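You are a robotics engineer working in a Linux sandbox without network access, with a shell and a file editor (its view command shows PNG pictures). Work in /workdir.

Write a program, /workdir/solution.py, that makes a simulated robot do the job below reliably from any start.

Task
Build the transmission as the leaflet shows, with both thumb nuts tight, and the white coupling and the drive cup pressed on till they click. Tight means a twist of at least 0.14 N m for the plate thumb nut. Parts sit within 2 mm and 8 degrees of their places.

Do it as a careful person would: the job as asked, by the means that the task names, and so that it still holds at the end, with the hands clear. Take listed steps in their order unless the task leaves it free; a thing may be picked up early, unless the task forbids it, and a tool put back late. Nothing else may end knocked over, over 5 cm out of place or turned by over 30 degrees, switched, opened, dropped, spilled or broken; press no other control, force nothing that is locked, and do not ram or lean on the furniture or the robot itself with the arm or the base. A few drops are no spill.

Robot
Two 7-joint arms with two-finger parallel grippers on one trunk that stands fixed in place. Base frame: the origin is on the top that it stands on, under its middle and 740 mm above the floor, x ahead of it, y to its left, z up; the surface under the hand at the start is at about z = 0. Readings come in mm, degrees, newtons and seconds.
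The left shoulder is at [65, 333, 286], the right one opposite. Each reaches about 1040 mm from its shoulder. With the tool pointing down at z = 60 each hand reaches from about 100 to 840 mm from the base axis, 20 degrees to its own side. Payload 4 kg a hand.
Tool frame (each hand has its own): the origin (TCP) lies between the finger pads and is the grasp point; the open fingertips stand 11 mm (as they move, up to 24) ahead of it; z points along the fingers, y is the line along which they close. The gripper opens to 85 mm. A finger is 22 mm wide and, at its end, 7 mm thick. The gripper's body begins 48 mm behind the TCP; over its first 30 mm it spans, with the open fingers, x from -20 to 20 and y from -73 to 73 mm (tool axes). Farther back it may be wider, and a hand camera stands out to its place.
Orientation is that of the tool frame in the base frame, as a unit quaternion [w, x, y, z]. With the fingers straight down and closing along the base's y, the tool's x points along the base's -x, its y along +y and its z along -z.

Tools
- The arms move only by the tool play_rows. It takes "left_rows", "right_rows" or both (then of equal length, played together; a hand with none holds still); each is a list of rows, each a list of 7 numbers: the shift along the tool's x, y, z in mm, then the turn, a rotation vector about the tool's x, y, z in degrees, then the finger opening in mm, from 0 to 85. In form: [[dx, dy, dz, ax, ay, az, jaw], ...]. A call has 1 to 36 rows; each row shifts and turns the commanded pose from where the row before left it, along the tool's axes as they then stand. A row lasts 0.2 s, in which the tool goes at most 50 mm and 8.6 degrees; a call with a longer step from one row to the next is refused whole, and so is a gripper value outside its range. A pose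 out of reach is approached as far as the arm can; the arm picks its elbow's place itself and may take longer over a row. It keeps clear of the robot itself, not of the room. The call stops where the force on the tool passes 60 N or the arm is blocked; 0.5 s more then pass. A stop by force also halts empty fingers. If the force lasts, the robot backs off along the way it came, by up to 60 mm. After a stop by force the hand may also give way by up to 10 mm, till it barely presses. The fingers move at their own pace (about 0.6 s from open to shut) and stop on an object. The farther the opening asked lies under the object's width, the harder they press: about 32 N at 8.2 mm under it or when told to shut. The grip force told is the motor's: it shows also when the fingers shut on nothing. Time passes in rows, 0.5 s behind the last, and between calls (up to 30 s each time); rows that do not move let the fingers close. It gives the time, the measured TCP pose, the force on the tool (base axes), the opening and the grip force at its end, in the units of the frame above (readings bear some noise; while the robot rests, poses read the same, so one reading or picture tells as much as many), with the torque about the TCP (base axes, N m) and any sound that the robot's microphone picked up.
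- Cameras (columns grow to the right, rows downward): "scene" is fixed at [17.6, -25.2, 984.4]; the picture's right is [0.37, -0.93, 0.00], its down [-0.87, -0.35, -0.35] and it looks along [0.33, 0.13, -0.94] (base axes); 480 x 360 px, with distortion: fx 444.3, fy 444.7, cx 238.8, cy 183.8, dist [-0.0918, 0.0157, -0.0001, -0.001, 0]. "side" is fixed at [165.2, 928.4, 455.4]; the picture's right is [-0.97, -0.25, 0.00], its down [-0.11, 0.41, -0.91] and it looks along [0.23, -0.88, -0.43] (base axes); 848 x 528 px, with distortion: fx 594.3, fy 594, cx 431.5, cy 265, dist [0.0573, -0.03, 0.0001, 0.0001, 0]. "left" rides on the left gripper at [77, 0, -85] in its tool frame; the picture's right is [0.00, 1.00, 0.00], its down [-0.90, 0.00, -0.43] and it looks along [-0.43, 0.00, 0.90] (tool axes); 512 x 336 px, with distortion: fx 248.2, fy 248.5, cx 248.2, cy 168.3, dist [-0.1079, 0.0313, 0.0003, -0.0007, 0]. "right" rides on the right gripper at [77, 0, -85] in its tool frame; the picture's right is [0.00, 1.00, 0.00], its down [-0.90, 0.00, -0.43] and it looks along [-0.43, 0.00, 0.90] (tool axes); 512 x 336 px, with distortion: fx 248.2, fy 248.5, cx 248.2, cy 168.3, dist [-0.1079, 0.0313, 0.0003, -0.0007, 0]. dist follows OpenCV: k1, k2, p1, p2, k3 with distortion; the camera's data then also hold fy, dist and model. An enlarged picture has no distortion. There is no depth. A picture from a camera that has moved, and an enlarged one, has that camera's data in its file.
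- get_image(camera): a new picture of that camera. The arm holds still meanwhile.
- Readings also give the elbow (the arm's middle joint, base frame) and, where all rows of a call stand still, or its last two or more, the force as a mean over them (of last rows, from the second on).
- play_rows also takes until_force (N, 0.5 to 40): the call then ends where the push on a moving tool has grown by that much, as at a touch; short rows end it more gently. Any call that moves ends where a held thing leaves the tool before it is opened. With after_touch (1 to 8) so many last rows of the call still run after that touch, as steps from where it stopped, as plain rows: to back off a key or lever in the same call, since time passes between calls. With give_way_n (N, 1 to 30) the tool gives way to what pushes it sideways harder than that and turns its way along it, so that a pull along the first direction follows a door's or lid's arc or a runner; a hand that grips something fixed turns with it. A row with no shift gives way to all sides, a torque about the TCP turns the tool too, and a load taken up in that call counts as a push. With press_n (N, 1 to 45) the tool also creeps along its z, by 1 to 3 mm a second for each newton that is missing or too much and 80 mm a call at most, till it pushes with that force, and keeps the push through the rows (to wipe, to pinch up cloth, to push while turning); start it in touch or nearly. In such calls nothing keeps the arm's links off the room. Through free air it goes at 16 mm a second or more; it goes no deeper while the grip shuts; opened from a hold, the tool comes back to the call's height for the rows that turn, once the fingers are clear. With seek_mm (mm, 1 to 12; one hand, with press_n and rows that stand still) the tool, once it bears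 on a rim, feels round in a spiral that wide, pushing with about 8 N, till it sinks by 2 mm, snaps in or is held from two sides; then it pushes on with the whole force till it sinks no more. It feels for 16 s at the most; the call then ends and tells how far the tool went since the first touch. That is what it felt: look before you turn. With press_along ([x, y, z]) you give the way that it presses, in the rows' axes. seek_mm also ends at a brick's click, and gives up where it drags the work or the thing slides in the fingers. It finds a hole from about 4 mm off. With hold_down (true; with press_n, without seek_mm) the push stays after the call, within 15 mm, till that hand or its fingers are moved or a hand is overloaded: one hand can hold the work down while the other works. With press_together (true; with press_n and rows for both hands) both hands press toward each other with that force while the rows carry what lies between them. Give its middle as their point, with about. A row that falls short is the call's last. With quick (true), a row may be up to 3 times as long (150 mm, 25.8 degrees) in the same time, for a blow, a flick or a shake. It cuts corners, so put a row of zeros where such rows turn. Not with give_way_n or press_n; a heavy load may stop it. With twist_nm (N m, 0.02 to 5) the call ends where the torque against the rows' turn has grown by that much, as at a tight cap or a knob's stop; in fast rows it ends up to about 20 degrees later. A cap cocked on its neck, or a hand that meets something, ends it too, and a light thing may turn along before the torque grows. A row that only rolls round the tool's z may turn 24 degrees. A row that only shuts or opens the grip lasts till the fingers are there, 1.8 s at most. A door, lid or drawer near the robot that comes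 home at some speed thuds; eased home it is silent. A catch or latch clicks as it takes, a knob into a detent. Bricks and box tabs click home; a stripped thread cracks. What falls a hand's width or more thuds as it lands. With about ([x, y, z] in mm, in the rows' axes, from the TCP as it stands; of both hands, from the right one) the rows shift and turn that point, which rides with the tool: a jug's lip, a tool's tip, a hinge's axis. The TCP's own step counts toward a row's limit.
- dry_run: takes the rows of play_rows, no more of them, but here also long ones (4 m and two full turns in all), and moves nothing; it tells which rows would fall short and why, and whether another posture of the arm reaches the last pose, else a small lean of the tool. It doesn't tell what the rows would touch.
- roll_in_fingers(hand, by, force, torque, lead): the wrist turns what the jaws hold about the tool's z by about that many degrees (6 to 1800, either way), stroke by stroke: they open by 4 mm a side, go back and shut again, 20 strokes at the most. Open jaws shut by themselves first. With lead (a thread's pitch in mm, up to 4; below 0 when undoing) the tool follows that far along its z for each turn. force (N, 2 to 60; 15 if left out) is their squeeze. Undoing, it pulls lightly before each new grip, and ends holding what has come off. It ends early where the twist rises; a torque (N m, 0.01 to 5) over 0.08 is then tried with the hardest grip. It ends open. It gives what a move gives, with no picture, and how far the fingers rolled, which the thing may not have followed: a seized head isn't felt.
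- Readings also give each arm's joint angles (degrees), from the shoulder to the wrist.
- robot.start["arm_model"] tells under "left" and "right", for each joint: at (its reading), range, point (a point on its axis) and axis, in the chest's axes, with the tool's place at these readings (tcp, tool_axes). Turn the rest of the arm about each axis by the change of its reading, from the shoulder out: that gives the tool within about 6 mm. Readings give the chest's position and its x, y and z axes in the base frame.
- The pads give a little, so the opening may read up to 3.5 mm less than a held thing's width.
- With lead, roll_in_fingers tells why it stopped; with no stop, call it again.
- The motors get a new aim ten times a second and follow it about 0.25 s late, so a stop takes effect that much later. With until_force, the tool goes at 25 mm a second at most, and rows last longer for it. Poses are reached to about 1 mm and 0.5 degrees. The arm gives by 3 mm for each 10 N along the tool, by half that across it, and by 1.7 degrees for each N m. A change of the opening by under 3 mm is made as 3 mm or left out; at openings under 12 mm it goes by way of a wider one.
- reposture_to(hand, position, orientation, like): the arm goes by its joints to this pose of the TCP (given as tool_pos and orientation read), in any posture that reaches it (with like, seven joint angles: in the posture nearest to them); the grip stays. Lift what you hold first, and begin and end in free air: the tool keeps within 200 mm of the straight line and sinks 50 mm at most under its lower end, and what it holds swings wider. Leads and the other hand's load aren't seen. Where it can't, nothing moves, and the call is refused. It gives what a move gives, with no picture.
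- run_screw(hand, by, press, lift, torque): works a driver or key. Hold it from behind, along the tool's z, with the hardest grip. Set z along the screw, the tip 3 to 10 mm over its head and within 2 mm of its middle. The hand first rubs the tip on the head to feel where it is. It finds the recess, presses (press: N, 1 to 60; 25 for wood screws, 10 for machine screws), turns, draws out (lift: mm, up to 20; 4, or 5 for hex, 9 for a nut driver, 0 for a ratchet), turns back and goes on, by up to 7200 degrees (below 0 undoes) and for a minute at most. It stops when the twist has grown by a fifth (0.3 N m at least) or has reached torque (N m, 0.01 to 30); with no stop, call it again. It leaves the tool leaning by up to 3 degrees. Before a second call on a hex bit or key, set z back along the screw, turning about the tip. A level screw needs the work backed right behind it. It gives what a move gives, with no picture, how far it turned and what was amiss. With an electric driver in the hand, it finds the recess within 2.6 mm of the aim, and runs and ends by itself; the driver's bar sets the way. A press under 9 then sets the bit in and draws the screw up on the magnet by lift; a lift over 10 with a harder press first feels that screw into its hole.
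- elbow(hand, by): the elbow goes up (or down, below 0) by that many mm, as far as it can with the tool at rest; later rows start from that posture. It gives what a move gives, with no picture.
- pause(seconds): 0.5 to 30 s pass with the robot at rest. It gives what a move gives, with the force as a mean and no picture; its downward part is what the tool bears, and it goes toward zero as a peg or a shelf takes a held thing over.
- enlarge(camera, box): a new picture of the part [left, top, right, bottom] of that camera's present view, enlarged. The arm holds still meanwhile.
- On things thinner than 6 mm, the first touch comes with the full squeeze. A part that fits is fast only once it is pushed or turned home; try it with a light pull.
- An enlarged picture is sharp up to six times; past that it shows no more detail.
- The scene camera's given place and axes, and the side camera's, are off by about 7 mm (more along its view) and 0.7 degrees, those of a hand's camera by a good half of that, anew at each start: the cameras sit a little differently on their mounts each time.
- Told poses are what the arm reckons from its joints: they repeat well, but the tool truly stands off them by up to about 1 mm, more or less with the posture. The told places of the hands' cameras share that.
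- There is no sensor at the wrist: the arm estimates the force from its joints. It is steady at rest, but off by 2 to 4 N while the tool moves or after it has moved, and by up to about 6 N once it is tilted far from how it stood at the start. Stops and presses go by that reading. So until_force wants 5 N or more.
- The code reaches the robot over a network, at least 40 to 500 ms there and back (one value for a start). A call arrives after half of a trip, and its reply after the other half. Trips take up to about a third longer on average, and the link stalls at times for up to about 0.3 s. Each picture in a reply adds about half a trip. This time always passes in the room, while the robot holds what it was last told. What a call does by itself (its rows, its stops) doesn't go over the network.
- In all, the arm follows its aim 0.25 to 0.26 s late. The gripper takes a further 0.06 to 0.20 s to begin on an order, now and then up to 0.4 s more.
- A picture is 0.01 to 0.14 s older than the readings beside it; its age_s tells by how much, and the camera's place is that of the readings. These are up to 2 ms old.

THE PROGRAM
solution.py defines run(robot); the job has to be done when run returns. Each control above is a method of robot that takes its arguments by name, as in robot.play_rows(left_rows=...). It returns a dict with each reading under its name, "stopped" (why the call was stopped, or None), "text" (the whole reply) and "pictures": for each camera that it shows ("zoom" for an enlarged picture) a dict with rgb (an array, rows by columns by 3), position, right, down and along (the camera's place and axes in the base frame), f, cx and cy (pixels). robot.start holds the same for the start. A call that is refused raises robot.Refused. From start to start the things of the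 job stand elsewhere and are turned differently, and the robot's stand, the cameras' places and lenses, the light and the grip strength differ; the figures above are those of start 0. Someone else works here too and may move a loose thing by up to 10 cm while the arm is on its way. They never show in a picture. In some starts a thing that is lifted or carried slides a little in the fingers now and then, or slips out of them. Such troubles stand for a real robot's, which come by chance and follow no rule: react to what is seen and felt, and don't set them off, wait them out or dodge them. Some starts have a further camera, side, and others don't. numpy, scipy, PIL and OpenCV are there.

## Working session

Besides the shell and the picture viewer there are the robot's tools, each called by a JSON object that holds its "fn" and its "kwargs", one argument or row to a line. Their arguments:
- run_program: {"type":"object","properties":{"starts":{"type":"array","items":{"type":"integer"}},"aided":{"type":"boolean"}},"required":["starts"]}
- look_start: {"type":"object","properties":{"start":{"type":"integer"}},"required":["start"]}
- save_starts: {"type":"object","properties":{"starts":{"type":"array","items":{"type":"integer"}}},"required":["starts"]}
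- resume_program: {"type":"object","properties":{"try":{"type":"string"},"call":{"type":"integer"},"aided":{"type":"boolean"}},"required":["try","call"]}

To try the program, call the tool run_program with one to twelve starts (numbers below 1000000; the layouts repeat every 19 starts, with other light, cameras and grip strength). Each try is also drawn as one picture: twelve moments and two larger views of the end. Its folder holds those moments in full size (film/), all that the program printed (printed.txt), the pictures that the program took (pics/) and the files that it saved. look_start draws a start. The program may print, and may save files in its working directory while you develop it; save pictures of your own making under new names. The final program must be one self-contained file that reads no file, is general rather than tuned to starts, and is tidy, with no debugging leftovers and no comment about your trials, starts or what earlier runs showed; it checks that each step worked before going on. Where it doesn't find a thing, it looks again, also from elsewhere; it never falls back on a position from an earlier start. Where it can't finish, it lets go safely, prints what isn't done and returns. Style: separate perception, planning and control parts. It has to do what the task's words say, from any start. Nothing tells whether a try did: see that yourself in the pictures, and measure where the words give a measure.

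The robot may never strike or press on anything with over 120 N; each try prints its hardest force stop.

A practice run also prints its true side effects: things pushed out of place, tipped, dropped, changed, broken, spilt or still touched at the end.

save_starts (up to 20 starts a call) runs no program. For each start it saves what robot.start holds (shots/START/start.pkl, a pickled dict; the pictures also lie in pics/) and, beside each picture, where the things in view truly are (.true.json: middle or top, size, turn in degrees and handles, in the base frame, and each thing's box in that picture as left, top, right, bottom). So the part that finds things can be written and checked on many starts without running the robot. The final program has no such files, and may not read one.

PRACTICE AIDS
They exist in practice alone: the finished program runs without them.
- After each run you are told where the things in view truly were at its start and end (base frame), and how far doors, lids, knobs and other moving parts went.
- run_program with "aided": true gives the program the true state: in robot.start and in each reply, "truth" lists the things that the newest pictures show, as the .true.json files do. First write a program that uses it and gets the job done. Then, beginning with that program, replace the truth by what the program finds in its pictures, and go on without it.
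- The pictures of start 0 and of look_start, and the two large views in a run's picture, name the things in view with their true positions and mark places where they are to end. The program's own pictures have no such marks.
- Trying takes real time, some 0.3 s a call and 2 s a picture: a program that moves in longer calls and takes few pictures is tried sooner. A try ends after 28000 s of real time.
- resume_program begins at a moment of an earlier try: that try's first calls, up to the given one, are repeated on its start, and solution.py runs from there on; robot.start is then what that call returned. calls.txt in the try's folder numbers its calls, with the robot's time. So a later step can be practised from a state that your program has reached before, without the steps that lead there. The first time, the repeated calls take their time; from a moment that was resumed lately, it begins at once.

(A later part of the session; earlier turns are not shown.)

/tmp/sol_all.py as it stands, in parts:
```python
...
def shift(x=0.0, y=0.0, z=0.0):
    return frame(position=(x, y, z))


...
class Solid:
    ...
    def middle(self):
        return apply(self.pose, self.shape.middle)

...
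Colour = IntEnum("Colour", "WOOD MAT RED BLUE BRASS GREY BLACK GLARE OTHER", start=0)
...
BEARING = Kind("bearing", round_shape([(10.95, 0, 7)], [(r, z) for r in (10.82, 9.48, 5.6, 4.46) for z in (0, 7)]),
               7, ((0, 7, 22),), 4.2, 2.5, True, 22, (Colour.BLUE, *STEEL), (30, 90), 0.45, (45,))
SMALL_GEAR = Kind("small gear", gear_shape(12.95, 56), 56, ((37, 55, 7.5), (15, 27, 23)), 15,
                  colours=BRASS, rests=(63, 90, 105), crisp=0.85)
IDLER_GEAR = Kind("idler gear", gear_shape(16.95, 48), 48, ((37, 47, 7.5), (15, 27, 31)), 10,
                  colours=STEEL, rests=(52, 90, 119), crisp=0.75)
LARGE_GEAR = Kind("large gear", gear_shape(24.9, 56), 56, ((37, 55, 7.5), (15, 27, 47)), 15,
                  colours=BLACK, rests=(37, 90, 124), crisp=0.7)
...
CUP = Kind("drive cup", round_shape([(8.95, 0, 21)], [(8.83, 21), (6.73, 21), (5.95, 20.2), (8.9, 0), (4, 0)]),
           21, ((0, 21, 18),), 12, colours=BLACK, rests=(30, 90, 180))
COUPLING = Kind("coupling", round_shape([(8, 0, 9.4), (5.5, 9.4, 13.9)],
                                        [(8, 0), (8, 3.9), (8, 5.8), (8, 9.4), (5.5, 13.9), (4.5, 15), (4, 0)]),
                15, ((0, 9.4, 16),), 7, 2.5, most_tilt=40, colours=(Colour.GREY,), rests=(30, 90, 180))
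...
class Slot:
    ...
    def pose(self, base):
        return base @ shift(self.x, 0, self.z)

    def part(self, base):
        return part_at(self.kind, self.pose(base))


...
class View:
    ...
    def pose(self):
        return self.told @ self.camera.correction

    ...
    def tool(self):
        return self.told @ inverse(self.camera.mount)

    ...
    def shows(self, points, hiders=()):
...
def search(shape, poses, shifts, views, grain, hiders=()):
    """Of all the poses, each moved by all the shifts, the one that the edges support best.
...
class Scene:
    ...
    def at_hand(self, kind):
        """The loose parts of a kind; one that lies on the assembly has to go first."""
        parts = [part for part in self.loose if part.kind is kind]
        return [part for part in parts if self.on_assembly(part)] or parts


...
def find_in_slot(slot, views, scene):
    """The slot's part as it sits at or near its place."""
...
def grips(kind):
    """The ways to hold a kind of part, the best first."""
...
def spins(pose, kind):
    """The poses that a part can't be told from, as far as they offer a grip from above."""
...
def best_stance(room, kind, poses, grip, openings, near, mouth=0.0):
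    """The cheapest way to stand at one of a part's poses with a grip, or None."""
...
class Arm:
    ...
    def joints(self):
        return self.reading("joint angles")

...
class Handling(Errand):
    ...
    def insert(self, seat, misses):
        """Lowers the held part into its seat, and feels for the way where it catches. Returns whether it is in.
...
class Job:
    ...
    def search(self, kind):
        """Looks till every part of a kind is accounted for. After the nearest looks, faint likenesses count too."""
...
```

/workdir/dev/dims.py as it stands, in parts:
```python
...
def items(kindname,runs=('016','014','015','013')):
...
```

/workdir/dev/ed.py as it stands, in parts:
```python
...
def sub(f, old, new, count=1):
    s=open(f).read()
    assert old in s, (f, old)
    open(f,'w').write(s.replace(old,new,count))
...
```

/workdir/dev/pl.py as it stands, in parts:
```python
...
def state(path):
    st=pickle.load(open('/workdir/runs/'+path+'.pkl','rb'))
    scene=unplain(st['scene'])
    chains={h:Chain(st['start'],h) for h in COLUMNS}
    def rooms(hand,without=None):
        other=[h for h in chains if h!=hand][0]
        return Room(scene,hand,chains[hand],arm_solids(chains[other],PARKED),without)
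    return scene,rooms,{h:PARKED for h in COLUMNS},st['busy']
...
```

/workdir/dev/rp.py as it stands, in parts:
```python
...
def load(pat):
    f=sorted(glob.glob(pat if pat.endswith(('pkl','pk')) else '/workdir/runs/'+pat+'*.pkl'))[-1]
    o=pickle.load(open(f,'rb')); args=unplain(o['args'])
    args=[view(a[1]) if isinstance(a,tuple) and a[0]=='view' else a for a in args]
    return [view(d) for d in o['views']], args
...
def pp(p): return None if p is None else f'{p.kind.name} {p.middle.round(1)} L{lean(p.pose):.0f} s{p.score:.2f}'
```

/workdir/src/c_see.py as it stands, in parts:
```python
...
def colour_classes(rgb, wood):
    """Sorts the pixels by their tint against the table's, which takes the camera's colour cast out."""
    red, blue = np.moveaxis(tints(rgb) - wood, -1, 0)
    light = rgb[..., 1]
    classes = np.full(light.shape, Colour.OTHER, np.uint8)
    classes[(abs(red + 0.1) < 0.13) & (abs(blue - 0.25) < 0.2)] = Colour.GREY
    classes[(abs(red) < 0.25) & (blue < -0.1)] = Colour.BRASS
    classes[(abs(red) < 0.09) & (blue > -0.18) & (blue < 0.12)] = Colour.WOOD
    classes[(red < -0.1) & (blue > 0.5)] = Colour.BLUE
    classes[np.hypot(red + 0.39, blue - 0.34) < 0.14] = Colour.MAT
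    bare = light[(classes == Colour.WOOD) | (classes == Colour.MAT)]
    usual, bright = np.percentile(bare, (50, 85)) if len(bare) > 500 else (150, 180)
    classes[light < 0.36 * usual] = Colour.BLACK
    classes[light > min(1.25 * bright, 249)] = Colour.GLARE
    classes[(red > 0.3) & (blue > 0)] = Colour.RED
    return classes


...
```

View /tmp/a.png

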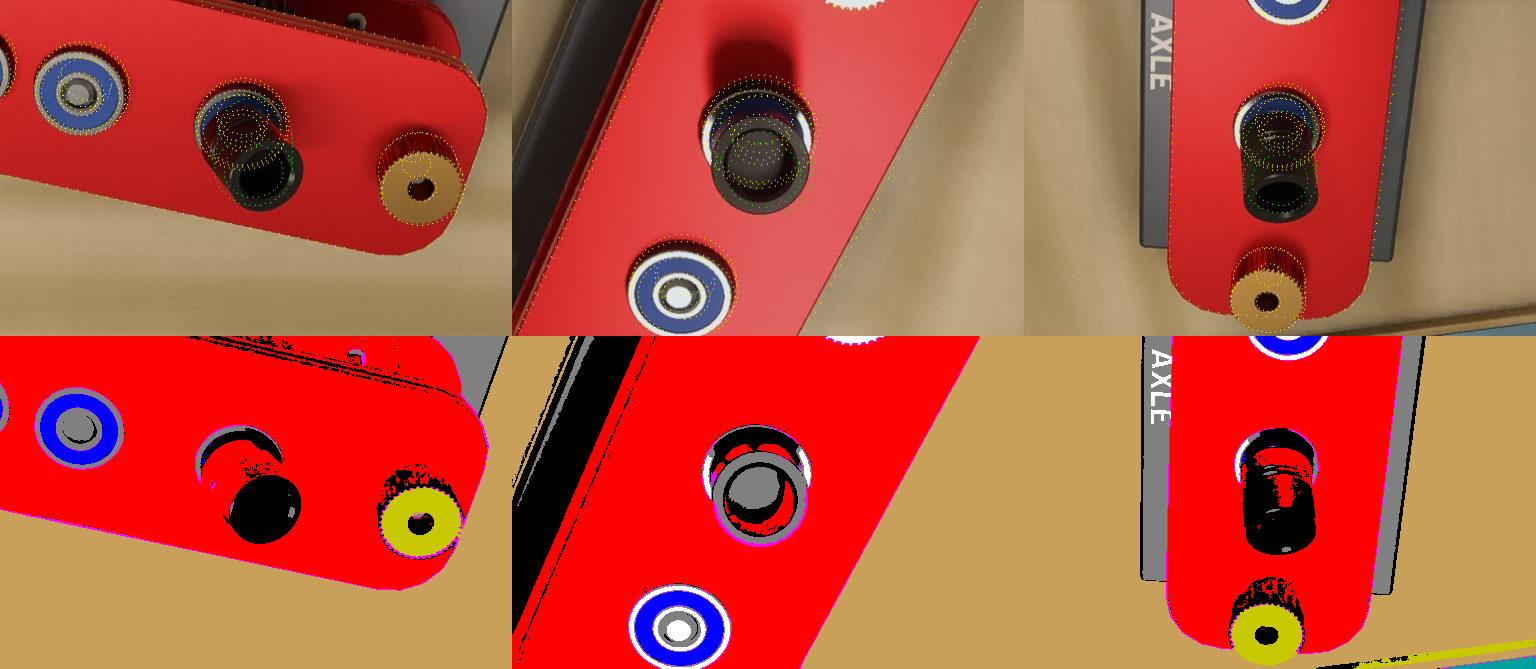

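```bash
cd /workdir; python3 - <<'E'
import glob,re,collections,numpy as np
S=collections.defaultdict(list)
for f in glob.glob('runs/02[0-4]_*/printed.txt'):
    for l in open(f):
        m=re.search(r'slot d\d+ \S+ (.*) misfit \[(.*?)\] s([\d.]+)',l)
        if m: S[m[1]].append(float(m[3]))
for k,v in S.items(): print(k,len(v),np.sort(v)[:9],np.median(v))
E
grep -h "TROUBLES" runs/021_*/printed.txt runs/020_*/printed.txt | cut -c1-420
```

```text
bearing 202 [0.54 0.57 0.58 0.58 0.59 0.59 0.59 0.6  0.6 ] 0.76
small gear 30 [0.34 0.37 0.38 0.39 0.4  0.4  0.41 0.41 0.41] 0.475
idler gear 31 [0.32 0.32 0.33 0.33 0.34 0.35 0.35 0.36 0.38] 0.42
large gear 29 [0.26 0.27 0.27 0.28 0.28 0.29 0.29 0.29 0.3 ] 0.32
sleeve 58 [0.49 0.49 0.5  0.5  0.51 0.53 0.53 0.55 0.56] 0.64
upper plate 27 [0.41 0.47 0.6  0.71 0.74 0.75 0.76 0.76 0.76] 0.81
thumb nut 112 [0.48 0.48 0.52 0.52 0.56 0.57 0.58 0.58 0.58] 0.65
drive cup 42 [0.26 0.27 0.29 0.31 0.32 0.32 0.33 0.33 0.35] 0.39
coupling 48 [0.12 0.13 0.13 0.32 0.37 0.38 0.38 0.4  0.42] 0.48
TROUBLES 19 ['152:lower idler bearing:the right arm was stopped: stopped in row 2 (right hand): the held thi', '257:small gear:the small gear lies otherwise than it seemed', '454:upper motor bearing:the right arm was stopped: stopped in row 4 (right hand): the held thi', "505:upper idler bearing:the bearing can't be gripped where it seems to lie", '527:upper idler bearing:the bearing lies otherwise than it seemed', '
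TROUBLES 15 ['357:upper motor bearing:the right arm was stopped: stopped in row 3 (right hand): the held thi', '388:upper motor bearing:the right arm was stopped: stopped (right hand): the held thing left t', '439:upper idler bearing:the bearing lies otherwise than it seemed', '474:upper axle bearing:the bearing is no longer where it was', "629:upper axle bearing:the bearing can't be gripped where it seems to lie", '
TROUBLES 16 ['557:coupling:there is no free way for the arm', '561:coupling:there is no free way for the arm', '565:coupling:there is no free way for the arm', '569:coupling:there is no free way for the arm', '573:coupling:there is no free way for the arm', '577:coupling:there is no free way for the arm', '581:coupling:there is no free way for the arm', '585:coupling:there is no free way for the arm'] cpu 208
TROUBLES 4 ['124:lower idler bearing:the right arm was stopped: stopped (right hand): the held thing left t', '268:large gear:the large gear has been moved', '400:upper plate:the right arm was stopped: stopped in row 1 (right hand): the held thi', "503:upper axle bearing:the bearing can't be gripped where it seems to lie"] cpu 141
TROUBLES 2 ['208:idler gear:the idler gear has been moved', '264:idler gear:the base is no longer where it was'] cpu 131
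TROUBLES 0 [] cpu 116
TROUBLES 3 ['204:small gear:the right arm was stopped: stopped in row 6 (right hand): the held thi', '537:upper axle bearing:the bearing has slipped out of the fingers', '596:upper axle bearing:the bearing has slipped out of the fingers'] cpu 381
TROUBLES 2 ['135:lower motor bearing:the bearing does not go in', '561:thumb nut at the axle end:the thumb nut has been moved'] cpu 148
TROUBLES 2 ['384:upper idler bearing:the fingers did not get hold of the bearing', '444:upper axle bearing:the fingers did not get hold of the bearing'] cpu 204
TROUBLES 1 ["582:coupling:the coupling can't be gripped where it seems to lie"] cpu 98
TROUBLES 2 ['262:large gear:the large gear has been moved', '418:upper motor bearing:the right arm was stopped: stopped in row 4 (right hand): the held thi'] cpu 142
TROUBLES 0 [] cpu 107
TROUBLES 17 ['90:lower motor bearing:forced drop', '269:large gear:the large gear is no longer where it was', '304:large gear:forced drop', '370:large gear:the large gear is no longer where it was', '650:large gear:no large gear is in sight', '916:large gear:no large gear is in sight', '1180:large gear:no large gear is in sight', '1444:large gear:no large gear is in sight'] cpu 6640
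TROUBLES 4 ['308:sleeve at the axle end:forced drop', '380:upper plate:the right arm was stopped: stopped in row 5 (right hand): the held thi', '577:thumb nut at the axle end:forced drop', '603:thumb nut at the axle end:the thumb nut has been moved'] cpu 222
TROUBLES 5 ['241:idler gear:forced drop', '349:large gear:the right arm was stopped: stopped in row 4 (right hand): the held thi', '410:sleeve at the motor end:forced drop', '622:thumb nut at the motor end:forced drop', '799:coupling:the coupling is not in its place'] cpu 652
TROUBLES 9 ['124:lower idler bearing:forced drop', '188:lower axle bearing:forced drop', '253:small gear:forced drop', '713:coupling:the coupling is not in its place', '744:coupling:the coupling is not in its place', '775:coupling:the coupling is not in its place', '842:coupling:the left arm was stopped: stopped (left hand): the force on the tool p', '890:coupling:the base is no longer where it was'] cpu 395
TROUBLES 16 ['182:small gear:forced drop', '231:small gear:the small gear lies otherwise than it seemed', '280:idler gear:forced drop', '325:idler gear:the idler gear is not in its place', '373:large gear:forced drop', '498:upper plate:forced drop', '783:coupling:forced drop', '852:coupling:the coupling lies otherwise than it seemed'] cpu 378
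TROUBLES 7 ['149:lower axle bearing:forced drop', '215:small gear:forced drop', '367:large gear:forced drop', '415:large gear:the large gear lies otherwise than it seemed', '499:sleeve at the axle end:forced drop', '564:upper plate:forced drop', "580:upper plate:the upper plate can't be gripped where it seems to lie"] cpu 677
TROUBLES 5 ['92:lower motor bearing:forced drop', '213:small gear:forced drop', '403:upper plate:forced drop', '572:thumb nut at the motor end:forced drop', '698:drive cup:forced drop'] cpu 321
TROUBLES 19 ['228:idler gear:forced drop', '494:upper plate:forced drop', "510:upper plate:the upper plate can't be gripped where it seems to lie", '560:upper plate:the upper plate has been moved', '683:upper motor bearing:the bearing is not in its place', '731:upper motor bearing:the bearing is not in its place', '790:upper motor bearing:the bearing is not in its place', '837:upper motor bearing:the bearing is not i
TROUBLES 16 ['184:small gear:forced drop', '459:small gear:no small gear is in sight', '717:small gear:no small gear is in sight', '980:small gear:no small gear is in sight', '1238:small gear:no small gear is in sight', '1496:small gear:no small gear is in sight', '1754:small gear:no small gear is in sight', '2012:small gear:no small gear is in sight'] cpu 5910
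TROUBLES 8 ['216:small gear:the small gear lies otherwise than it seemed', '244:small gear:reposture_to was refused: it found no way there; nothing moved', '272:small gear:reposture_to was refused: it found no way there; nothing moved', '300:small gear:reposture_to was refused: it found no way there; nothing moved', '352:idler gear:forced drop', '479:sleeve at the axle end:forced drop', '545:upper plate:forced drop',
TROUBLES 4 ['362:upper plate:forced drop', '432:upper idler bearing:forced drop', '674:coupling:the coupling is not in its place', '705:coupling:the coupling is not in its place'] cpu 503
TROUBLES 20 ['233:large gear:the right arm was stopped: stopped in row 5 (right hand): the held thi', '297:sleeve at the motor end:forced drop', '399:sleeve at the axle end:the sleeve lies otherwise than it seemed', '405:sleeve at the axle end:the sleeve lies otherwise than it seemed', '432:sleeve at the axle end:forced drop', '606:thumb nut at the motor end:the thumb nut has been moved', '635:thumb nut at the motor 
```

```bash
cd /workdir/dev; export OMP_NUM_THREADS=1 OPENBLAS_NUM_THREADS=1; cp -r ../src /tmp/src_v6; cat ed.py; cat > /tmp/w10.py <<'E'
import sys; sys.path.insert(0,'/workdir/dev')
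from rp import *
import re, collections
from multiprocessing import Pool
def one(d):
    out=[]; lines=open(d+'/printed.txt').read().split('\n'); last={}
    for l in lines:
        m=re.search(r'slot (d\d+) \S+ (.*) misfit \[(.*?)\] s([\d.]+)',l)
        if not m: continue
        views,(slot,scene)=load(f'{d}/{m[1]}_slot.pkl')
        if slot.kind in (CUP,LARGE_GEAR,IDLER_GEAR,SMALL_GEAR,COUPLING) and float(m[4])>0.2:
            slot=[s for s in scene.slots if s.name==slot.name][0]
            out.append((slot.kind.name,True,find_in_slot(slot,views,scene).score,d[-12:]+m[1]))
        # the next empty slot, in the same views
        for s in scene.slots:
            if not s.filled:
                if s.kind in (CUP,LARGE_GEAR,IDLER_GEAR,SMALL_GEAR,COUPLING) and all(v.shows(s.part(scene.base).middle[None]).all() for v in views):
                    out.append((s.kind.name,False,find_in_slot(s,views,scene).score,d[-12:]+m[1]))
                break
    return out
if __name__=='__main__':
    S=collections.defaultdict(list)
    with Pool(2) as p:
        for r in p.imap(one,sorted(glob.glob('/workdir/runs/02[14]_*'))):
            for k,f,s,t in r: S[k,f].append((round(float(s),2),t))
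    for k,v in sorted(S.items()):
        v=sorted(v,reverse=not k[1]); print(k,len(v),[x[0] for x in v[:7]],np.median([x[0] for x in v]),v[0][1])
E
python3 /tmp/w10.py
python3 - <<'E'
from ed import *
sub(C,"    classes[(red > 0.3) & (blue > 0)] = Colour.RED\n","    classes[(red > 0.3) & (blue > 0) & (rgb[..., 0] > 0.42 * usual)] = Colour.RED\n")
E
python3 /tmp/w10.py
```

```text
A,B,C,D,E,F,G,H=['/workdir/src/'+n for n in ('a_head.py','b_kit.py','c_see.py','d_scene.py','e_plan.py','f_grasp.py','g_arm.py','h_job.py')]
T='/workdir/dev/t_debug.py'
def sub(f, old, new, count=1):
    s=open(f).read()
    assert old in s, (f, old)
    open(f,'w').write(s.replace(old,new,count))
def between(f, start, end, new):
    s=open(f).read(); a=s.index(start); b=s.index(end,a+1) if end else len(s)
    open(f,'w').write(s[:a]+new+s[b:])
('coupling', False) 9 [0.15, 0.15, 0.14, 0.14, 0.14, 0.14, 0.13] 0.14 021_start105d128
('coupling', True) 28 [0.42, 0.42, 0.43, 0.43, 0.45, 0.46, 0.47] 0.49 021_start103d157
('drive cup', False) 30 [0.09, 0.09, 0.08, 0.08, 0.08, 0.08, 0.07] 0.06 021_start108d124
('drive cup', True) 30 [0.29, 0.31, 0.32, 0.32, 0.33, 0.33, 0.35] 0.385 /024_start67d138
('idler gear', False) 19 [0.13, 0.12, 0.12, 0.11, 0.1, 0.1, 0.1] 0.09 /024_start72d043
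('idler gear', True) 19 [0.32, 0.34, 0.36, 0.39, 0.39, 0.42, 0.42] 0.43 /024_start70d047
('large gear', False) 19 [0.02, 0.02, 0.01, 0.01, 0.01, 0.01, 0.01] 0.01 021_start107d062
('large gear', True) 19 [0.29, 0.3, 0.3, 0.31, 0.31, 0.32, 0.32] 0.32 /024_start70d055
('small gear', False) 6 [0.06, 0.05, 0.05, 0.05, 0.04, 0.03] 0.05 021_start107d046
('small gear', True) 19 [0.34, 0.37, 0.41, 0.42, 0.43, 0.45, 0.47] 0.5 /024_start67d040
('coupling', False) 9 [0.15, 0.15, 0.14, 0.14, 0.13, 0.13, 0.13] 0.13 021_start105d128
('coupling', True) 28 [0.42, 0.42, 0.43, 0.43, 0.45, 0.46, 0.47] 0.49 021_start103d157
('drive cup', False) 30 [0.1, 0.09, 0.09, 0.08, 0.08, 0.08, 0.08] 0.07 021_start108d124
('drive cup', True) 30 [0.48, 0.49, 0.49, 0.49, 0.49, 0.49, 0.49] 0.52 /024_start69d148
('idler gear', False) 19 [0.13, 0.12, 0.12, 0.1, 0.1, 0.1, 0.1] 0.09 /024_start72d043
('idler gear', True) 19 [0.31, 0.34, 0.36, 0.38, 0.39, 0.41, 0.42] 0.43 /024_start70d047
('large gear', False) 19 [0.02, 0.02, 0.02, 0.02, 0.01, 0.01, 0.01] 0.01 021_start108d043
('large gear', True) 19 [0.33, 0.34, 0.35, 0.36, 0.36, 0.36, 0.37] 0.38 /024_start70d055
('small gear', False) 6 [0.06, 0.05, 0.05, 0.05, 0.04, 0.03] 0.05 021_start107d046
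('small gear', True) 19 [0.34, 0.37, 0.41, 0.41, 0.43, 0.46, 0.47] 0.5 /024_start67d040
```

```bash
cd /workdir/dev; grep -n "class Trouble" -B3 -A14 ../src/a_head.py; sed -n 1,30p ../src/a_head.py; grep -n "failed" ../src/*.py; sed -n 175,346p ../src/c_see.py
```

```text
16-from scipy.spatial.transform import Rotation
17-
18-
19:class Trouble(Exception):
20-    """A step did not go as planned, and may be tried again."""
21-
22-
23-class NoWay(Trouble):
24-    """The arm can't get to where it was meant to go."""
25-
26-
27-class GiveUp(Exception):
28-    """The job cannot be finished."""
29-
30-
31-# ======================================================================================
32-# Geometry
33-# ======================================================================================
"""Builds the crawler transmission shown on the leaflet, with two arms and their hand cameras.

Parts of this file: geometry, the kit, perception, planning, control and the job.
Lengths are in mm and angles in degrees; a pose is a 4 x 4 matrix.
"""
import contextlib
import itertools
import math
from dataclasses import dataclass, field
from enum import IntEnum
from functools import cache, cached_property

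import cv2
import numpy as np
from scipy import ndimage, optimize
from scipy.spatial.transform import Rotation


class Trouble(Exception):
    """A step did not go as planned, and may be tried again."""


class NoWay(Trouble):
    """The arm can't get to where it was meant to go."""


class GiveUp(Exception):
    """The job cannot be finished."""


../src/d_scene.py:32:    failed: list = field(default_factory=list)    # tool poses at which something went wrong
../src/f_grasp.py:26:        self.chain, self.column, self.failed = chain, COLUMNS[hand], scene.failed
../src/f_grasp.py:59:        repeats = sum((tool[:3, 1] @ other[:3, 1]) ** 8 for other in self.failed
../src/f_grasp.py:64:        """A quick test: the fingertips are over the ground, and the arm hasn't failed to stand about there."""
../src/h_job.py:28:            self.scene.failed.append(self.goal.part @ self.plan.grip.tool)
../src/h_job.py:126:            self.scene.failed.append(tool)
../src/h_job.py:178:        scene.failed.append(self.tool_for(seat, 0))
        normals = unit(self.project(points + 0.1 * tangents) - self.project(points))[:, ::-1] * (1, -1)
        return points, tangents, normals

    def distinct(self, points):
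        """Which samples count as evidence: one of those that fall together, as on a face that is seen edge-on."""
        if not len(points):
            return np.zeros(0, int)
        cells = np.round(self.project(points) * self.grain(points.mean(0)) / 1.1)
        return np.sort(np.unique(cells @ (1, 1e5), return_index=True)[1])

    def match(self, shape, pose, hiders, reach):
        """For each edge sample: its point, the way across the edge, how far along that way
        the best edge in the picture lies, and how clear that edge is."""
        points, tangents, normals = self.outline(shape, pose, hiders)
        across = unit(np.cross(points - self.eye, tangents))
        if not len(points):
            return points, across, np.zeros(0), np.zeros(0)
        grain = self.grain(points.mean(0))
        reach = max(reach, 1.5 * grain)
        steps = span(reach, 0.6 * grain)
        pixels = self.project(points[:, None] + across[:, None] * steps[:, None])
        profile = edge_strength(*(sample(slope, pixels) for slope in self.slopes), *normals.T[:, :, None, None])
        before, here, after = profile[:, :-2], profile[:, 1:-1], profile[:, 2:]
        clear = np.where((here >= before) & (here > after), here ** 2 / (here ** 2 + EDGE_LEVEL ** 2), 0)
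        best = np.arange(len(points)), (clear * here ** 0.25 * np.exp(-1.5 * (steps[1:-1] / reach) ** 2)).argmax(1)
        bend = np.minimum(before[best] - 2 * here[best] + after[best], -1e-9)
        offset = steps[1:-1][best[1]] + 0.3 * grain * np.clip((before[best] - after[best]) / bend, -1, 1)
        return points, across, offset, clear[best]

    def silhouette(self, shape, pose):
        """The pixels that a round part covers."""
        covered = np.zeros(self.rgb.shape[:2], np.uint8)
        for _, _, radius, z0, z1 in shape.cylinders:
            rims = apply(pose, np.vstack([circle(radius, z0), circle(radius, z1)])[:, :3])
            cv2.fillConvexPoly(covered, cv2.convexHull(np.round(self.project(rims)).astype(np.int32)), 1)
        return covered

    def edge_table(self, scale):
        """For each edge direction, a reduced map that is near 1 close to such an edge."""
        if scale not in self.tables:
            small = cv2.resize(self.rgb, None, fx=1 / scale, fy=1 / scale, interpolation=cv2.INTER_AREA)
            gx, gy = slopes(small, 0.7)
            maps = []
            for angle in np.arange(DIRECTIONS) * np.pi / DIRECTIONS:
                strength = edge_strength(gx, gy, math.cos(angle), math.sin(angle)) ** 2
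                clear = strength / (strength + (1.5 * EDGE_LEVEL) ** 2)
                maps.append(np.pad((clear + cv2.dilate(clear, np.ones((3, 3)))) / 2, 1))
            self.tables[scale] = np.array(maps, np.float32)
        return self.tables[scale]

    def support(self, shape, pose, shifts, grain, hiders=(), most=150):
        """For each shift of the pose, the mean edge evidence along the outline; and its samples' count."""
        points, _, normals = self.outline(shape, pose, hiders)
        chosen = self.distinct(points)
        count = len(chosen)
        if not count:
            return np.zeros(len(shifts)), 0
        chosen = chosen[np.linspace(0, count - 1, min(count, most)).astype(int)]
        points, normals = points[chosen], normals[chosen]
        scale = max(1, round(grain / self.grain(points.mean(0))))
        table = self.edge_table(scale)
        _, rows, columns = table.shape
        local = apply(inverse(self.pose), points).T.astype(np.float32)
        moved = (shifts @ self.pose[:3, :3]).T.astype(np.float32)[:, :, None]
        zoom = np.float32(self.focal / scale) / (local[2] + moved[2])
        cx, cy = np.float32((self.centre + 0.5) / scale + 1)
        column = np.clip((local[0] + moved[0]) * zoom + cx, 0, columns - 1).astype(np.int32)
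        row = np.clip((local[1] + moved[1]) * zoom + cy, 0, rows - 1).astype(np.int32)
        layer = np.round(np.arctan2(normals[:, 1], normals[:, 0]) * DIRECTIONS / np.pi).astype(np.int32) % DIRECTIONS
        return table.ravel()[(layer * rows + row) * columns + column].mean(1), count


def seal_proof(pose, shifts, views, hiders):
    """For each shift of a bearing's pose, a factor that is 1 if some view shows blue where its seal would be."""
    shares = []
    for view in views:
        face = BEARING.height * (apply(inverse(pose), view.eye)[2] > 0)
        points = apply(pose, circle(SEAL_RADIUS, face)[:, :3])
        shown = view.shows(points, hiders)
        blue = sample(view.bluish, view.project(points + shifts[:, None]), cv2.INTER_NEAREST)
        shares.append(blue[:, shown].sum(1) / max(shown.sum(), 15))
    return np.minimum(0.4 + 1.2 * np.max(shares, 0), 1)


def search(shape, poses, shifts, views, grain, hiders=()):
    """Of all the poses, each moved by all the shifts, the one that the edges support best.
    There may be one table of shifts for all poses or one for each."""
    best, best_score = poses[0], -1
    for pose, shifts in zip(poses, np.broadcast_to(shifts, (len(poses), *np.shape(shifts)[-2:]))):
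        found = [view.support(shape, pose, shifts, grain, hiders) for view in views]
        scores = sum(evidence * count for evidence, count in found) / (sum(count for _, count in found) + 20)
        if shape is BEARING.shape:
            scores *= seal_proof(pose, shifts, views, hiders)
        if scores.max() > best_score:
            best, best_score = shift(*shifts[scores.argmax()]) @ pose, scores.max()
    return best


def levers(points, across, pivot):
    """How a small twist of the pivot's frame moves edge points across their edges."""
    local, way = apply(inverse(pivot), points), across @ pivot[:3, :3]
    return np.hstack([way, np.radians(np.cross(local, way))])


def robust_step(rows, offsets, weights, now, spread, reach):
    """The least-squares step that moves samples onto their edges, held to zero by the spread."""
    step, prior = np.zeros(len(now)), 1 / np.asarray(spread, float) ** 2
    for width in (reach, reach / 2, reach / 3, reach / 3):
        trust = 4 * weights / (1 + ((rows @ step - offsets) / width) ** 2)
        step = np.linalg.solve(rows.T @ (rows * trust[:, None]) + np.diag(prior),
                               rows.T @ (offsets * trust) - prior * now)
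    return step


def fit(shape, pose, views, spread, hiders=(), reaches=(1.5, 1.0, 0.7, 0.5, 0.4), expected=None, axes=np.eye(4)):
    """Refines a pose. The spread tells how far, along and about the axes, it may differ from the expected."""
    expected = pose if expected is None else expected
    anchor = frame(axes[:3, :3], apply(expected, shape.middle))
    for reach in reaches:
        found = map(np.concatenate, zip(*(view.match(shape, pose, hiders, reach) for view in views)))
        points, across, offsets, weights = found
        pivot = pose @ inverse(expected) @ anchor
        now = untwist(inverse(anchor) @ pivot)
        step = robust_step(levers(points, across, pivot), offsets, weights, now, spread, reach)
        pose = pivot @ twist(step) @ inverse(pivot) @ pose
    return pose


def on_edges(shape, pose, views, hiders, tolerance):
    """For each sample of a shape's visible outline, how well it lies on an edge in the pictures."""
    found = [np.zeros(0)]
    for view in views:
        width = max(tolerance, view.grain(apply(pose, shape.middle)))
        points, _, offsets, weights = view.match(shape, pose, hiders, 1.5 * width)
        found.append((weights * np.exp(-0.5 * (offsets / width) ** 2))[view.distinct(points)])
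    return np.concatenate(found)


def agreement(shape, pose, views, hiders=(), tolerance=0.35):
    """The share of a shape's visible outline that lies on edges in the pictures."""
    evidence = on_edges(shape, pose, views, hiders, tolerance)
    return evidence.sum() / (len(evidence) + 15)


def calibrate(camera, views, base, hiders):
    """Corrects a hand camera's mounting from several views of the base. Returns the base's pose."""
    shape, shifts, seen = BASE.shape, grid(span(21, 1.5), span(21, 1.5), span(8, 4)), []
    camera.correction = np.eye(4)
    for view in views:
        rough = search(shape, [base @ turn("z", a) for a in (-2, 0, 2)], shifts, [view], 1.2, hiders)
        seen.append(fit(shape, rough, [view], (20, 20, 20, 0.3, 0.3, 5), hiders, (4, 3, 2, 1.5, 1, 0.7)))
    rows = np.vstack([np.hstack([np.eye(3)[:, :2], -view.told[:3, :3]]) for view in views])
    places = np.concatenate([pose[:3, 3] for pose in seen])
    trust = np.ones(len(places))
    for _ in range(5):
        solution = np.linalg.lstsq(rows * trust[:, None], places * trust, rcond=None)[0]
        trust = 1 / np.hypot(1, rows @ solution - places)
    spin = np.median([heading(inverse(base) @ pose) for pose in seen])
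    level = shift(*solution[:2]) @ turn("z", heading(base) + spin)
    state = np.r_[np.zeros(6), solution[2:], np.zeros(3)]
    spread = (20, 20, 0.05, 0.01, 0.01, 5, 10, 10, 10, 0.5, 0.5, 0.5)
    for reach in (3, 2.5, 2, 1.5, 1, 0.7, 0.6, 0.5):
        base, camera.correction, found = level @ twist(state[:6]), twist(state[6:]), []
        for view in views:
            points, across, offsets, weights = view.match(shape, base, hiders, reach)
            rows = np.hstack([levers(points, across, base), -levers(points, across, view.pose)])
            found.append((rows, offsets, weights))
        state = state + robust_step(*map(np.concatenate, zip(*found)), state, spread, reach)
    camera.correction = twist(state[6:])
    return level @ twist(state[:6])
```

```bash
cd /workdir/dev; export OMP_NUM_THREADS=1 OPENBLAS_NUM_THREADS=1; cat pl2.py; ls ../runs/024_start70/state05*; ls ../runs/021_start108/state03*;  ls ../runs/021_start108/state04*; grep -B7 "did not get hold" ../runs/021_start108/printed.txt | cut -c1-180
```

```text
from pl import *
for path in sys.argv[1:]:
    scene,rooms,post_,busy=state(path)
    slot=[s for s in scene.slots if not s.done][0]
    t=time.time()
    try:
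        r=plan_transfer(scene,slot,rooms,post_,busy)
        print(path,slot.name,pp(r.part),r.hand,'tilt',r.grip.tilt,'w',r.grip.width,r.grip.tool[:3,3],f'cost {r.cost:.1f}','pick lean',round(180-lean(r.pick.part@r.grip.tool)),'' if r.slot else f'RELAY {r.place.part[:3,3]} L{lean(r.place.part):.0f}',f'{time.time()-t:.0f}s')
    except Trouble as e: print(path,e,f'{time.time()-t:.0f}s')
../runs/024_start70/state0501.pkl
../runs/024_start70/state0547.pkl
../runs/024_start70/state0577.pkl
../runs/024_start70/state0590.pkl
../runs/021_start108/state0312.pkl
../runs/021_start108/state0341.pkl
../runs/021_start108/state0371.pkl
../runs/021_start108/state0384.pkl
../runs/021_start108/state0430.pkl
../runs/021_start108/state0444.pkl
../runs/021_start108/state0491.pkl
[363 t674]   seat d082 vs base [ 0.3  -0.08  0.07] alone [ 0.   -0.    0.04]
[365 t680]   touch bearing over 0.8 [-0.08 -0.01] F [-0.5 -2.   2.2]
[371 t687]   base d083 0.1s [321.84  90.38  -0.11] lean 0.0 hd -104.0 moved [ 0.3  -0.2  -0.01] s0.82
[371 t687]   slot d084 0.1s bearing misfit [ 0.35 -0.14  2.17] s0.73 
[371 t687] PLAN upper idler bearing 17.3s right from [243.69 375.78  17.24] lean 0 tilt 5 w 22 open 38 cost 3.7 
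[376 t713]   again bearing d085 0.1s [242.88 375.15  13.67] lean 0.0 hd 0.0 moved [-0.81 -0.63 -0.07] s0.84 
[379 t717]   there True [242.98 375.22  13.83] 0.81/0.80 d086
upper idler bearing: the fingers did not get hold of the bearing
--
[424 t825]   touch bearing over 0.8 [ 0.27 -0.26] F [ 1.1  0.4 -0.4]
[430 t832]   base d094 0.1s [323.29  90.32   0.28] lean 0.1 hd -103.8 moved [-0.21 -0.08  0.43] s0.85
[430 t832]   slot d095 0.1s bearing misfit [0.79 0.33 1.78] s0.80 
[430 t832] PLAN upper axle bearing 19.8s right from [243.95 376.31  17.94] lean 0 tilt 5 w 22 open 38 cost 6.6 
[436 t864]   again bearing d096 0.1s [242.62 376.23  14.05] lean 0.0 hd 0.0 moved [-1.33 -0.08 -0.38] s0.85 
[439 t868]   there True [242.67 376.22  14.06] 0.80/0.86 d097
[441 t872]   .. play_rows   stopped in row 1 (right hand): the held thing left the tool; the commanded pose is now the
upper axle bearing: the fingers did not get hold of the bearing
--
[654 t1582]   base d143 0.1s [322.79  91.38   0.  ] lean 0.0 hd -103.3 moved [-0.06  0.19  0.  ] s0.88
[654 t1582]   slot d144 0.1s coupling misfit [0.31 4.99 0.8 ] s0.47 
[658 t1590]   .. play_rows  snap None
[664 t1597]   base d145 0.1s [322.82  91.12  -0.09] lean 0.0 hd -103.3 moved [ 0.03 -0.25 -0.09] s0.88
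[664 t1597]   slot d146 0.1s coupling misfit [0.34 0.43 0.76] s0.48 
The transmission is built.
                                                                                                                                                                                    
TROUBLES 2 ['384:upper idler bearing:the fingers did not get hold of the bearing', '444:upper axle bearing:the fingers did not get hold of the bearing'] cpu 204
```

```bash
cd /workdir/dev; export OMP_NUM_THREADS=1 OPENBLAS_NUM_THREADS=1; cat pl.py; cat > /tmp/w11.py <<'E'
import sys; sys.path.insert(0,'/workdir/dev')
from pl import *
scene,rooms,post_,busy=state('../runs/021_start108/state0371.pkl')
slot=[s for s in scene.slots if not s.done][0]; kind=BEARING
seat=shift(z=slot.kind.drop) @ slot.pose(scene.base)
print([ (c.middle.round(),c.shape.size) for c in scene.clutter])
for part in scene.at_hand(kind):
  print(pp(part))
  for hand in post_:
    room=rooms(hand,part)
    for g in grips(kind)[:12]:
        pick=best_stance(room,kind,spins(part.pose,kind),g,[38,31],post_[hand])
        place=best_stance(room,kind,spins(seat,kind),g,[30],post_[hand],slot.mouth)
        print('  ',hand,g.tilt,g.tool[:3,3],round(g.cost,1),pick and (round(pick.cost,1),pick.joints.round()),place and round(place.cost,1))
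E
python3 /tmp/w11.py
```

```text
from rp import *
def state(path):
    st=pickle.load(open('/workdir/runs/'+path+'.pkl','rb'))
    scene=unplain(st['scene'])
    chains={h:Chain(st['start'],h) for h in COLUMNS}
    def rooms(hand,without=None):
        other=[h for h in chains if h!=hand][0]
        return Room(scene,hand,chains[hand],arm_solids(chains[other],PARKED),without)
    return scene,rooms,{h:PARKED for h in COLUMNS},st['busy']
if __name__=='__main__':
  for path in sys.argv[1:]:
    scene,rooms,post_,busy=state(path)
    slot=[s for s in scene.slots if not s.done][0]
    print(path,slot.name,[pp(p) for p in scene.at_hand(slot.kind)])
    part=scene.at_hand(slot.kind)[0]; kind=part.kind
    print(' axis',part.pose[:3,2],'floor',scene.floor(part.middle[None]),'spots',[s[:2,3] for s in free_spots(scene)])
    for g in grips(kind):
        out=[]
        for hand in COLUMNS:
            room=rooms(hand,part); n=[0,0,0,0,0]
            bestg=-9
            for pose in spins(part.pose,kind):
                tool=pose@g.tool
                if lean(tool)<88: continue
                n[0]+=1
                if room.chain.solve(tool) is None: continue
                n[1]+=1
                if room.posture(tool) is None: continue
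                n[2]+=1
                cl=np.vstack([apply(tool,hand_points(g.width+9)),apply(tool,hand_points(g.width))])
                bestg=max(bestg,gap(cl,room.ground+room.built))
                if room.hand_cost(tool,g.width+9,g.width) is not None: n[3]+=1
            seat=slot.pose(scene.base)
            pl=best_stance(room,kind,spins(seat,kind),g,[g.width+8],PARKED,slot.mouth)
            pl2=best_stance(room,kind,[p for s in free_spots(scene) for p in spins(s,kind)[::2]],g,[g.width+8],PARKED,slot.mouth)
            out.append(f'{hand} {n[:4]} gnd {bestg:.1f} slot {pl is not None} spot {pl2 is not None}')
        if abs(g.tilt)>=30: print('  ',g.tilt,g.width,f'{g.cost:.1f}',g.tool[:3,3],out)Traceback (most recent call last):
  File "/tmp/w11.py", line 3, in <module>
    scene,rooms,post_,busy=state('../runs/021_start108/state0371.pkl')
                           ~~~~~^^^^^^^^^^^^^^^^^^^^^^^^^^^^^^^^^^^^^^
  File "/workdir/dev/pl.py", line 3, in state
    st=pickle.load(open('/workdir/runs/'+path+'.pkl','rb'))
                   ~~~~^^^^^^^^^^^^^^^^^^^^^^^^^^^^^^^^^^^
FileNotFoundError: [Errno 2] No such file or directory: '/workdir/runs/../runs/021_start108/state0371.pkl.pkl'
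```

```bash
cd /workdir/dev; export OMP_NUM_THREADS=1 OPENBLAS_NUM_THREADS=1; sed -i "s#'../runs/021_start108/state0371.pkl'#'021_start108/state0371'#" /tmp/w11.py; python3 /tmp/w11.py
```

```text
[(array([357., 391.,   4.]), np.float64(25.734218464915543)), (array([357., 332.,   4.]), np.float64(25.124689052802225)), (array([357., 260.,   4.]), np.float64(25.124689052802225)), (array([ 250., -149.,    4.]), np.float64(15.337861650177967)), (array([251., -91.,   4.]), np.float64(15.306492027850089)), (array([423., 366.,   4.]), np.float64(14.941552797483935)), (array([423., 296.,   4.]), np.float64(14.941552797483935)), (array([399., -74.,  21.]), np.float64(17.233687939614086)), (array([ 398., -222.,   21.]), np.float64(17.233687939614086)), (array([296., 320.,  12.]), np.float64(10.865656906050365)), (array([296., 376.,  12.]), np.float64(10.865656906050365)), (array([244., 320.,  12.]), np.float64(10.865656906050365)), (array([244., 376.,  12.]), np.float64(10.865656906050365)), (array([296., 264.,  12.]), np.float64(10.865656906050365)), (array([244., 264.,  12.]), np.float64(10.865656906050365))]
bearing [295.8 375.7  17.7] L0 s0.75
   left 0 [-0.    0.   26.88] 0.0 None 0.1
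   left 5 [ 2.1   0.   26.79] 0.5 (np.float64(4.3), array([-15.,  12.,   0., 134.,  -4.,  38., 153.])) None
   left 5 [ 2.1   0.   24.69] 0.6 (np.float64(4.4), array([-15.,  13.,   0., 134.,  -4.,  38., 153.])) None
   left -5 [-2.1   0.   26.79] 0.7 (np.float64(3.5), array([-12.,  13.,  -0., 133.,  -0.,  39.,  -3.])) None
   left -5 [-2.1   0.   24.69] 0.8 (np.float64(3.5), array([-12.,  13.,  -0., 133.,  -0.,  38.,  -3.])) None
   left 10 [ 4.18  0.   26.52] 0.9 (np.float64(3.6), array([-20.,  15.,   0., 132., -10.,  42., 148.])) None
   left 10 [ 4.18  0.   24.42] 1.0 (np.float64(3.7), array([-20.,  15.,   0., 132., -10.,  41., 148.])) None
   left -10 [-4.18  0.   26.52] 1.3 (np.float64(2.2), array([-12.,  16.,  -0., 129.,  -1.,  45.,  -3.])) None
   left 15 [ 6.23  0.   26.06] 1.3 (np.float64(3.6), array([-27.,  16.,   0., 131., -16.,  44., 144.])) None
   left -10 [-4.18  0.   24.42] 1.4 (np.float64(2.2), array([-12.,  17.,  -0., 129.,  -1.,  44.,  -3.])) None
   left 15 [ 6.23  0.   23.96] 1.4 (np.float64(3.8), array([-27.,  17.,   0., 131., -16.,  44., 145.])) None
   left 0 [-0.    0.   28.14] 1.6 None 0.1
   right 0 [-0.    0.   26.88] 0.0 None 0.0
   right 5 [ 2.1   0.   26.79] 0.5 None None
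   right 5 [ 2.1   0.   24.69] 0.6 None None
   right -5 [-2.1   0.   26.79] 0.7 None None
   right -5 [-2.1   0.   24.69] 0.8 None None
   right 10 [ 4.18  0.   26.52] 0.9 (np.float64(1.1), array([71., 63.,  0., 35., -1., 72.,  4.])) None
   right 10 [ 4.18  0.   24.42] 1.0 (np.float64(1.1), array([71., 63.,  0., 36., -1., 71.,  4.])) None
   right -10 [-4.18  0.   26.52] 1.3 (np.float64(1.8), array([  69.,   66.,    0.,   30.,   -6.,   77., -143.])) None
   right 15 [ 6.23  0.   26.06] 1.3 (np.float64(1.2), array([71., 58.,  0., 48., -1., 59.,  5.])) None
   right -10 [-4.18  0.   24.42] 1.4 (np.float64(1.8), array([  69.,   66.,    0.,   30.,   -6.,   76., -143.])) None
   right 15 [ 6.23  0.   23.96] 1.4 (np.float64(1.2), array([71., 58.,  0., 48., -1., 59.,  5.])) None
   right 0 [-0.    0.   28.14] 1.6 None 0.0
bearing [243.7 375.8  17.2] L0 s0.72
   left 0 [-0.    0.   26.88] 0.0 None 0.1
   left 5 [ 2.1   0.   26.79] 0.5 None None
   left 5 [ 2.1   0.   24.69] 0.6 None None
   left -5 [-2.1   0.   26.79] 0.7 None None
   left -5 [-2.1   0.   24.69] 0.8 None None
   left 10 [ 4.18  0.   26.52] 0.9 None None
   left 10 [ 4.18  0.   24.42] 1.0 None None
   left -10 [-4.18  0.   26.52] 1.3 None None
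   left 15 [ 6.23  0.   26.06] 1.3 None None
   left -10 [-4.18  0.   24.42] 1.4 None None
   left 15 [ 6.23  0.   23.96] 1.4 None None
   left 0 [-0.    0.   28.14] 1.6 None 0.1
   right 0 [-0.    0.   26.88] 0.0 None 0.0
   right 5 [ 2.1   0.   26.79] 0.5 (np.float64(1.5), array([75., 67.,  0., 27., -0., 82., -0.])) None
   right 5 [ 2.1   0.   24.69] 0.6 (np.float64(1.4), array([75., 67.,  0., 27., -0., 81., -0.])) None
   right -5 [-2.1   0.   26.79] 0.7 (np.float64(2.3), array([  74.,   68.,    0.,   24.,   -3.,   84., -149.])) None
   right -5 [-2.1   0.   24.69] 0.8 (np.float64(2.3), array([  74.,   68.,    0.,   24.,   -3.,   84., -149.])) None
   right 10 [ 4.18  0.   26.52] 0.9 (np.float64(1.1), array([75., 60.,  0., 42.,  0., 68., -0.])) None
   right 10 [ 4.18  0.   24.42] 1.0 (np.float64(1.1), array([75., 60.,  0., 43.,  0., 68., -0.])) None
   right -10 [-4.18  0.   26.52] 1.3 (np.float64(1.6), array([  72.,   64.,    0.,   34.,   -8.,   76., -130.])) None
   right 15 [ 6.23  0.   26.06] 1.3 (np.float64(1.2), array([75., 55.,  0., 54.,  0., 56., -0.])) None
   right -10 [-4.18  0.   24.42] 1.4 (np.float64(1.6), array([  72.,   64.,    0.,   34.,   -8.,   76., -130.])) None
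   right 15 [ 6.23  0.   23.96] 1.4 (np.float64(1.2), array([75., 55.,  0., 54.,  0., 56., -0.])) None
   right 0 [-0.    0.   28.14] 1.6 None 0.0
```

```bash
cd /workdir; grep -h "PLAN .* bearing" runs/02[0-4]_*/printed.txt | sed -E 's/.*lean ([0-9]+) tilt (-?[0-9]+).*cost [0-9.]+ ?(RELAY)?/\1 \2 \3/' | awk '{l=($1>10)?"lying":"flat"; print l,$2,$3}' | sort | uniq -c; grep "PLAN .* bearing" runs/02[0-4]_*/printed.txt | grep -v "tilt 0" | grep -v RELAY | sed -E 's/printed.txt:\[[0-9]+ t[0-9]+\]//' | cut -c6-140 | awk '{k=$1; c[k]++; if (c[k]<=2) print}'
```

```text
      2 flat -10 RELAY
      1 flat -15 RELAY
      6 flat -5 
    243 flat 0 
      1 flat 10 RELAY
     15 flat 5 
      2 lying 0 
      3 lying 22 RELAY
      1 lying 50 RELAY
      1 lying 60 RELAY
      1 lying 75 RELAY
      1 lying t1008] NO
      1 lying t1014] NO
      1 lying t1066] NO
      1 lying t1082] NO
      1 lying t1106] NO
      1 lying t1158] NO
      1 lying t1196] NO
      1 lying t1280] NO
      1 lying t1366] NO
      1 lying t1454] NO
      1 lying t1458] NO
      1 lying t2306] NO
      1 lying t2401] NO
      1 lying t2620] NO
      1 lying t3085] NO
      1 lying t3278] NO
      1 lying t3363] NO
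      1 lying t3503] NO
      1 lying t853] NO
      1 lying t928] NO
      1 lying t995] NO
020_start56/ PLAN upper axle bearing 17.9s right from [191.41 325.6   17.78] lean 0 tilt -5 w 22 open 38 cost 6.3 
020_start57/ PLAN upper idler bearing 29.0s right from [244.84 376.11  18.06] lean 0 tilt 5 w 22 open 38 cost 3.8 
020_start57/ PLAN upper axle bearing 39.9s left from [296.71 376.13  17.58] lean 0 tilt -5 w 22 open 38 cost 7.3 
020_start59/ PLAN upper idler bearing 24.1s right from [193.83 325.41  18.25] lean 0 tilt -5 w 22 open 38 cost 4.6 
021_start100/ NO PLAN upper idler bearing 18.8s
021_start100/ NO PLAN upper idler bearing 22.3s
021_start101/ NO PLAN upper axle bearing 69.8s
021_start101/ NO PLAN upper axle bearing 59.7s
021_start103/ PLAN upper idler bearing 18.0s right from [195.26 324.26  17.63] lean 0 tilt -5 w 22 open 38 cost 4.5 
021_start103/ NO PLAN upper axle bearing 8.4s
021_start108/ PLAN upper idler bearing 17.3s right from [243.69 375.78  17.24] lean 0 tilt 5 w 22 open 38 cost 3.7 
021_start108/ PLAN upper idler bearing 41.3s left from [296.02 375.92  17.78] lean 0 tilt -5 w 22 open 38 cost 6.2 
022_start100/ NO PLAN upper motor bearing 193.2s
022_start100/ NO PLAN upper motor bearing 170.6s
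024_start68/ NO PLAN upper idler bearing 74.1s
024_start68/ NO PLAN upper idler bearing 74.2s
024_start70/ PLAN upper idler bearing 21.6s right from [243.41 373.68  17.56] lean 0 tilt 5 w 22 open 38 cost 3.5 
024_start70/ PLAN upper idler bearing 42.1s left from [296.48 376.27  17.49] lean 0 tilt -5 w 22 open 38 cost 6.2 
```

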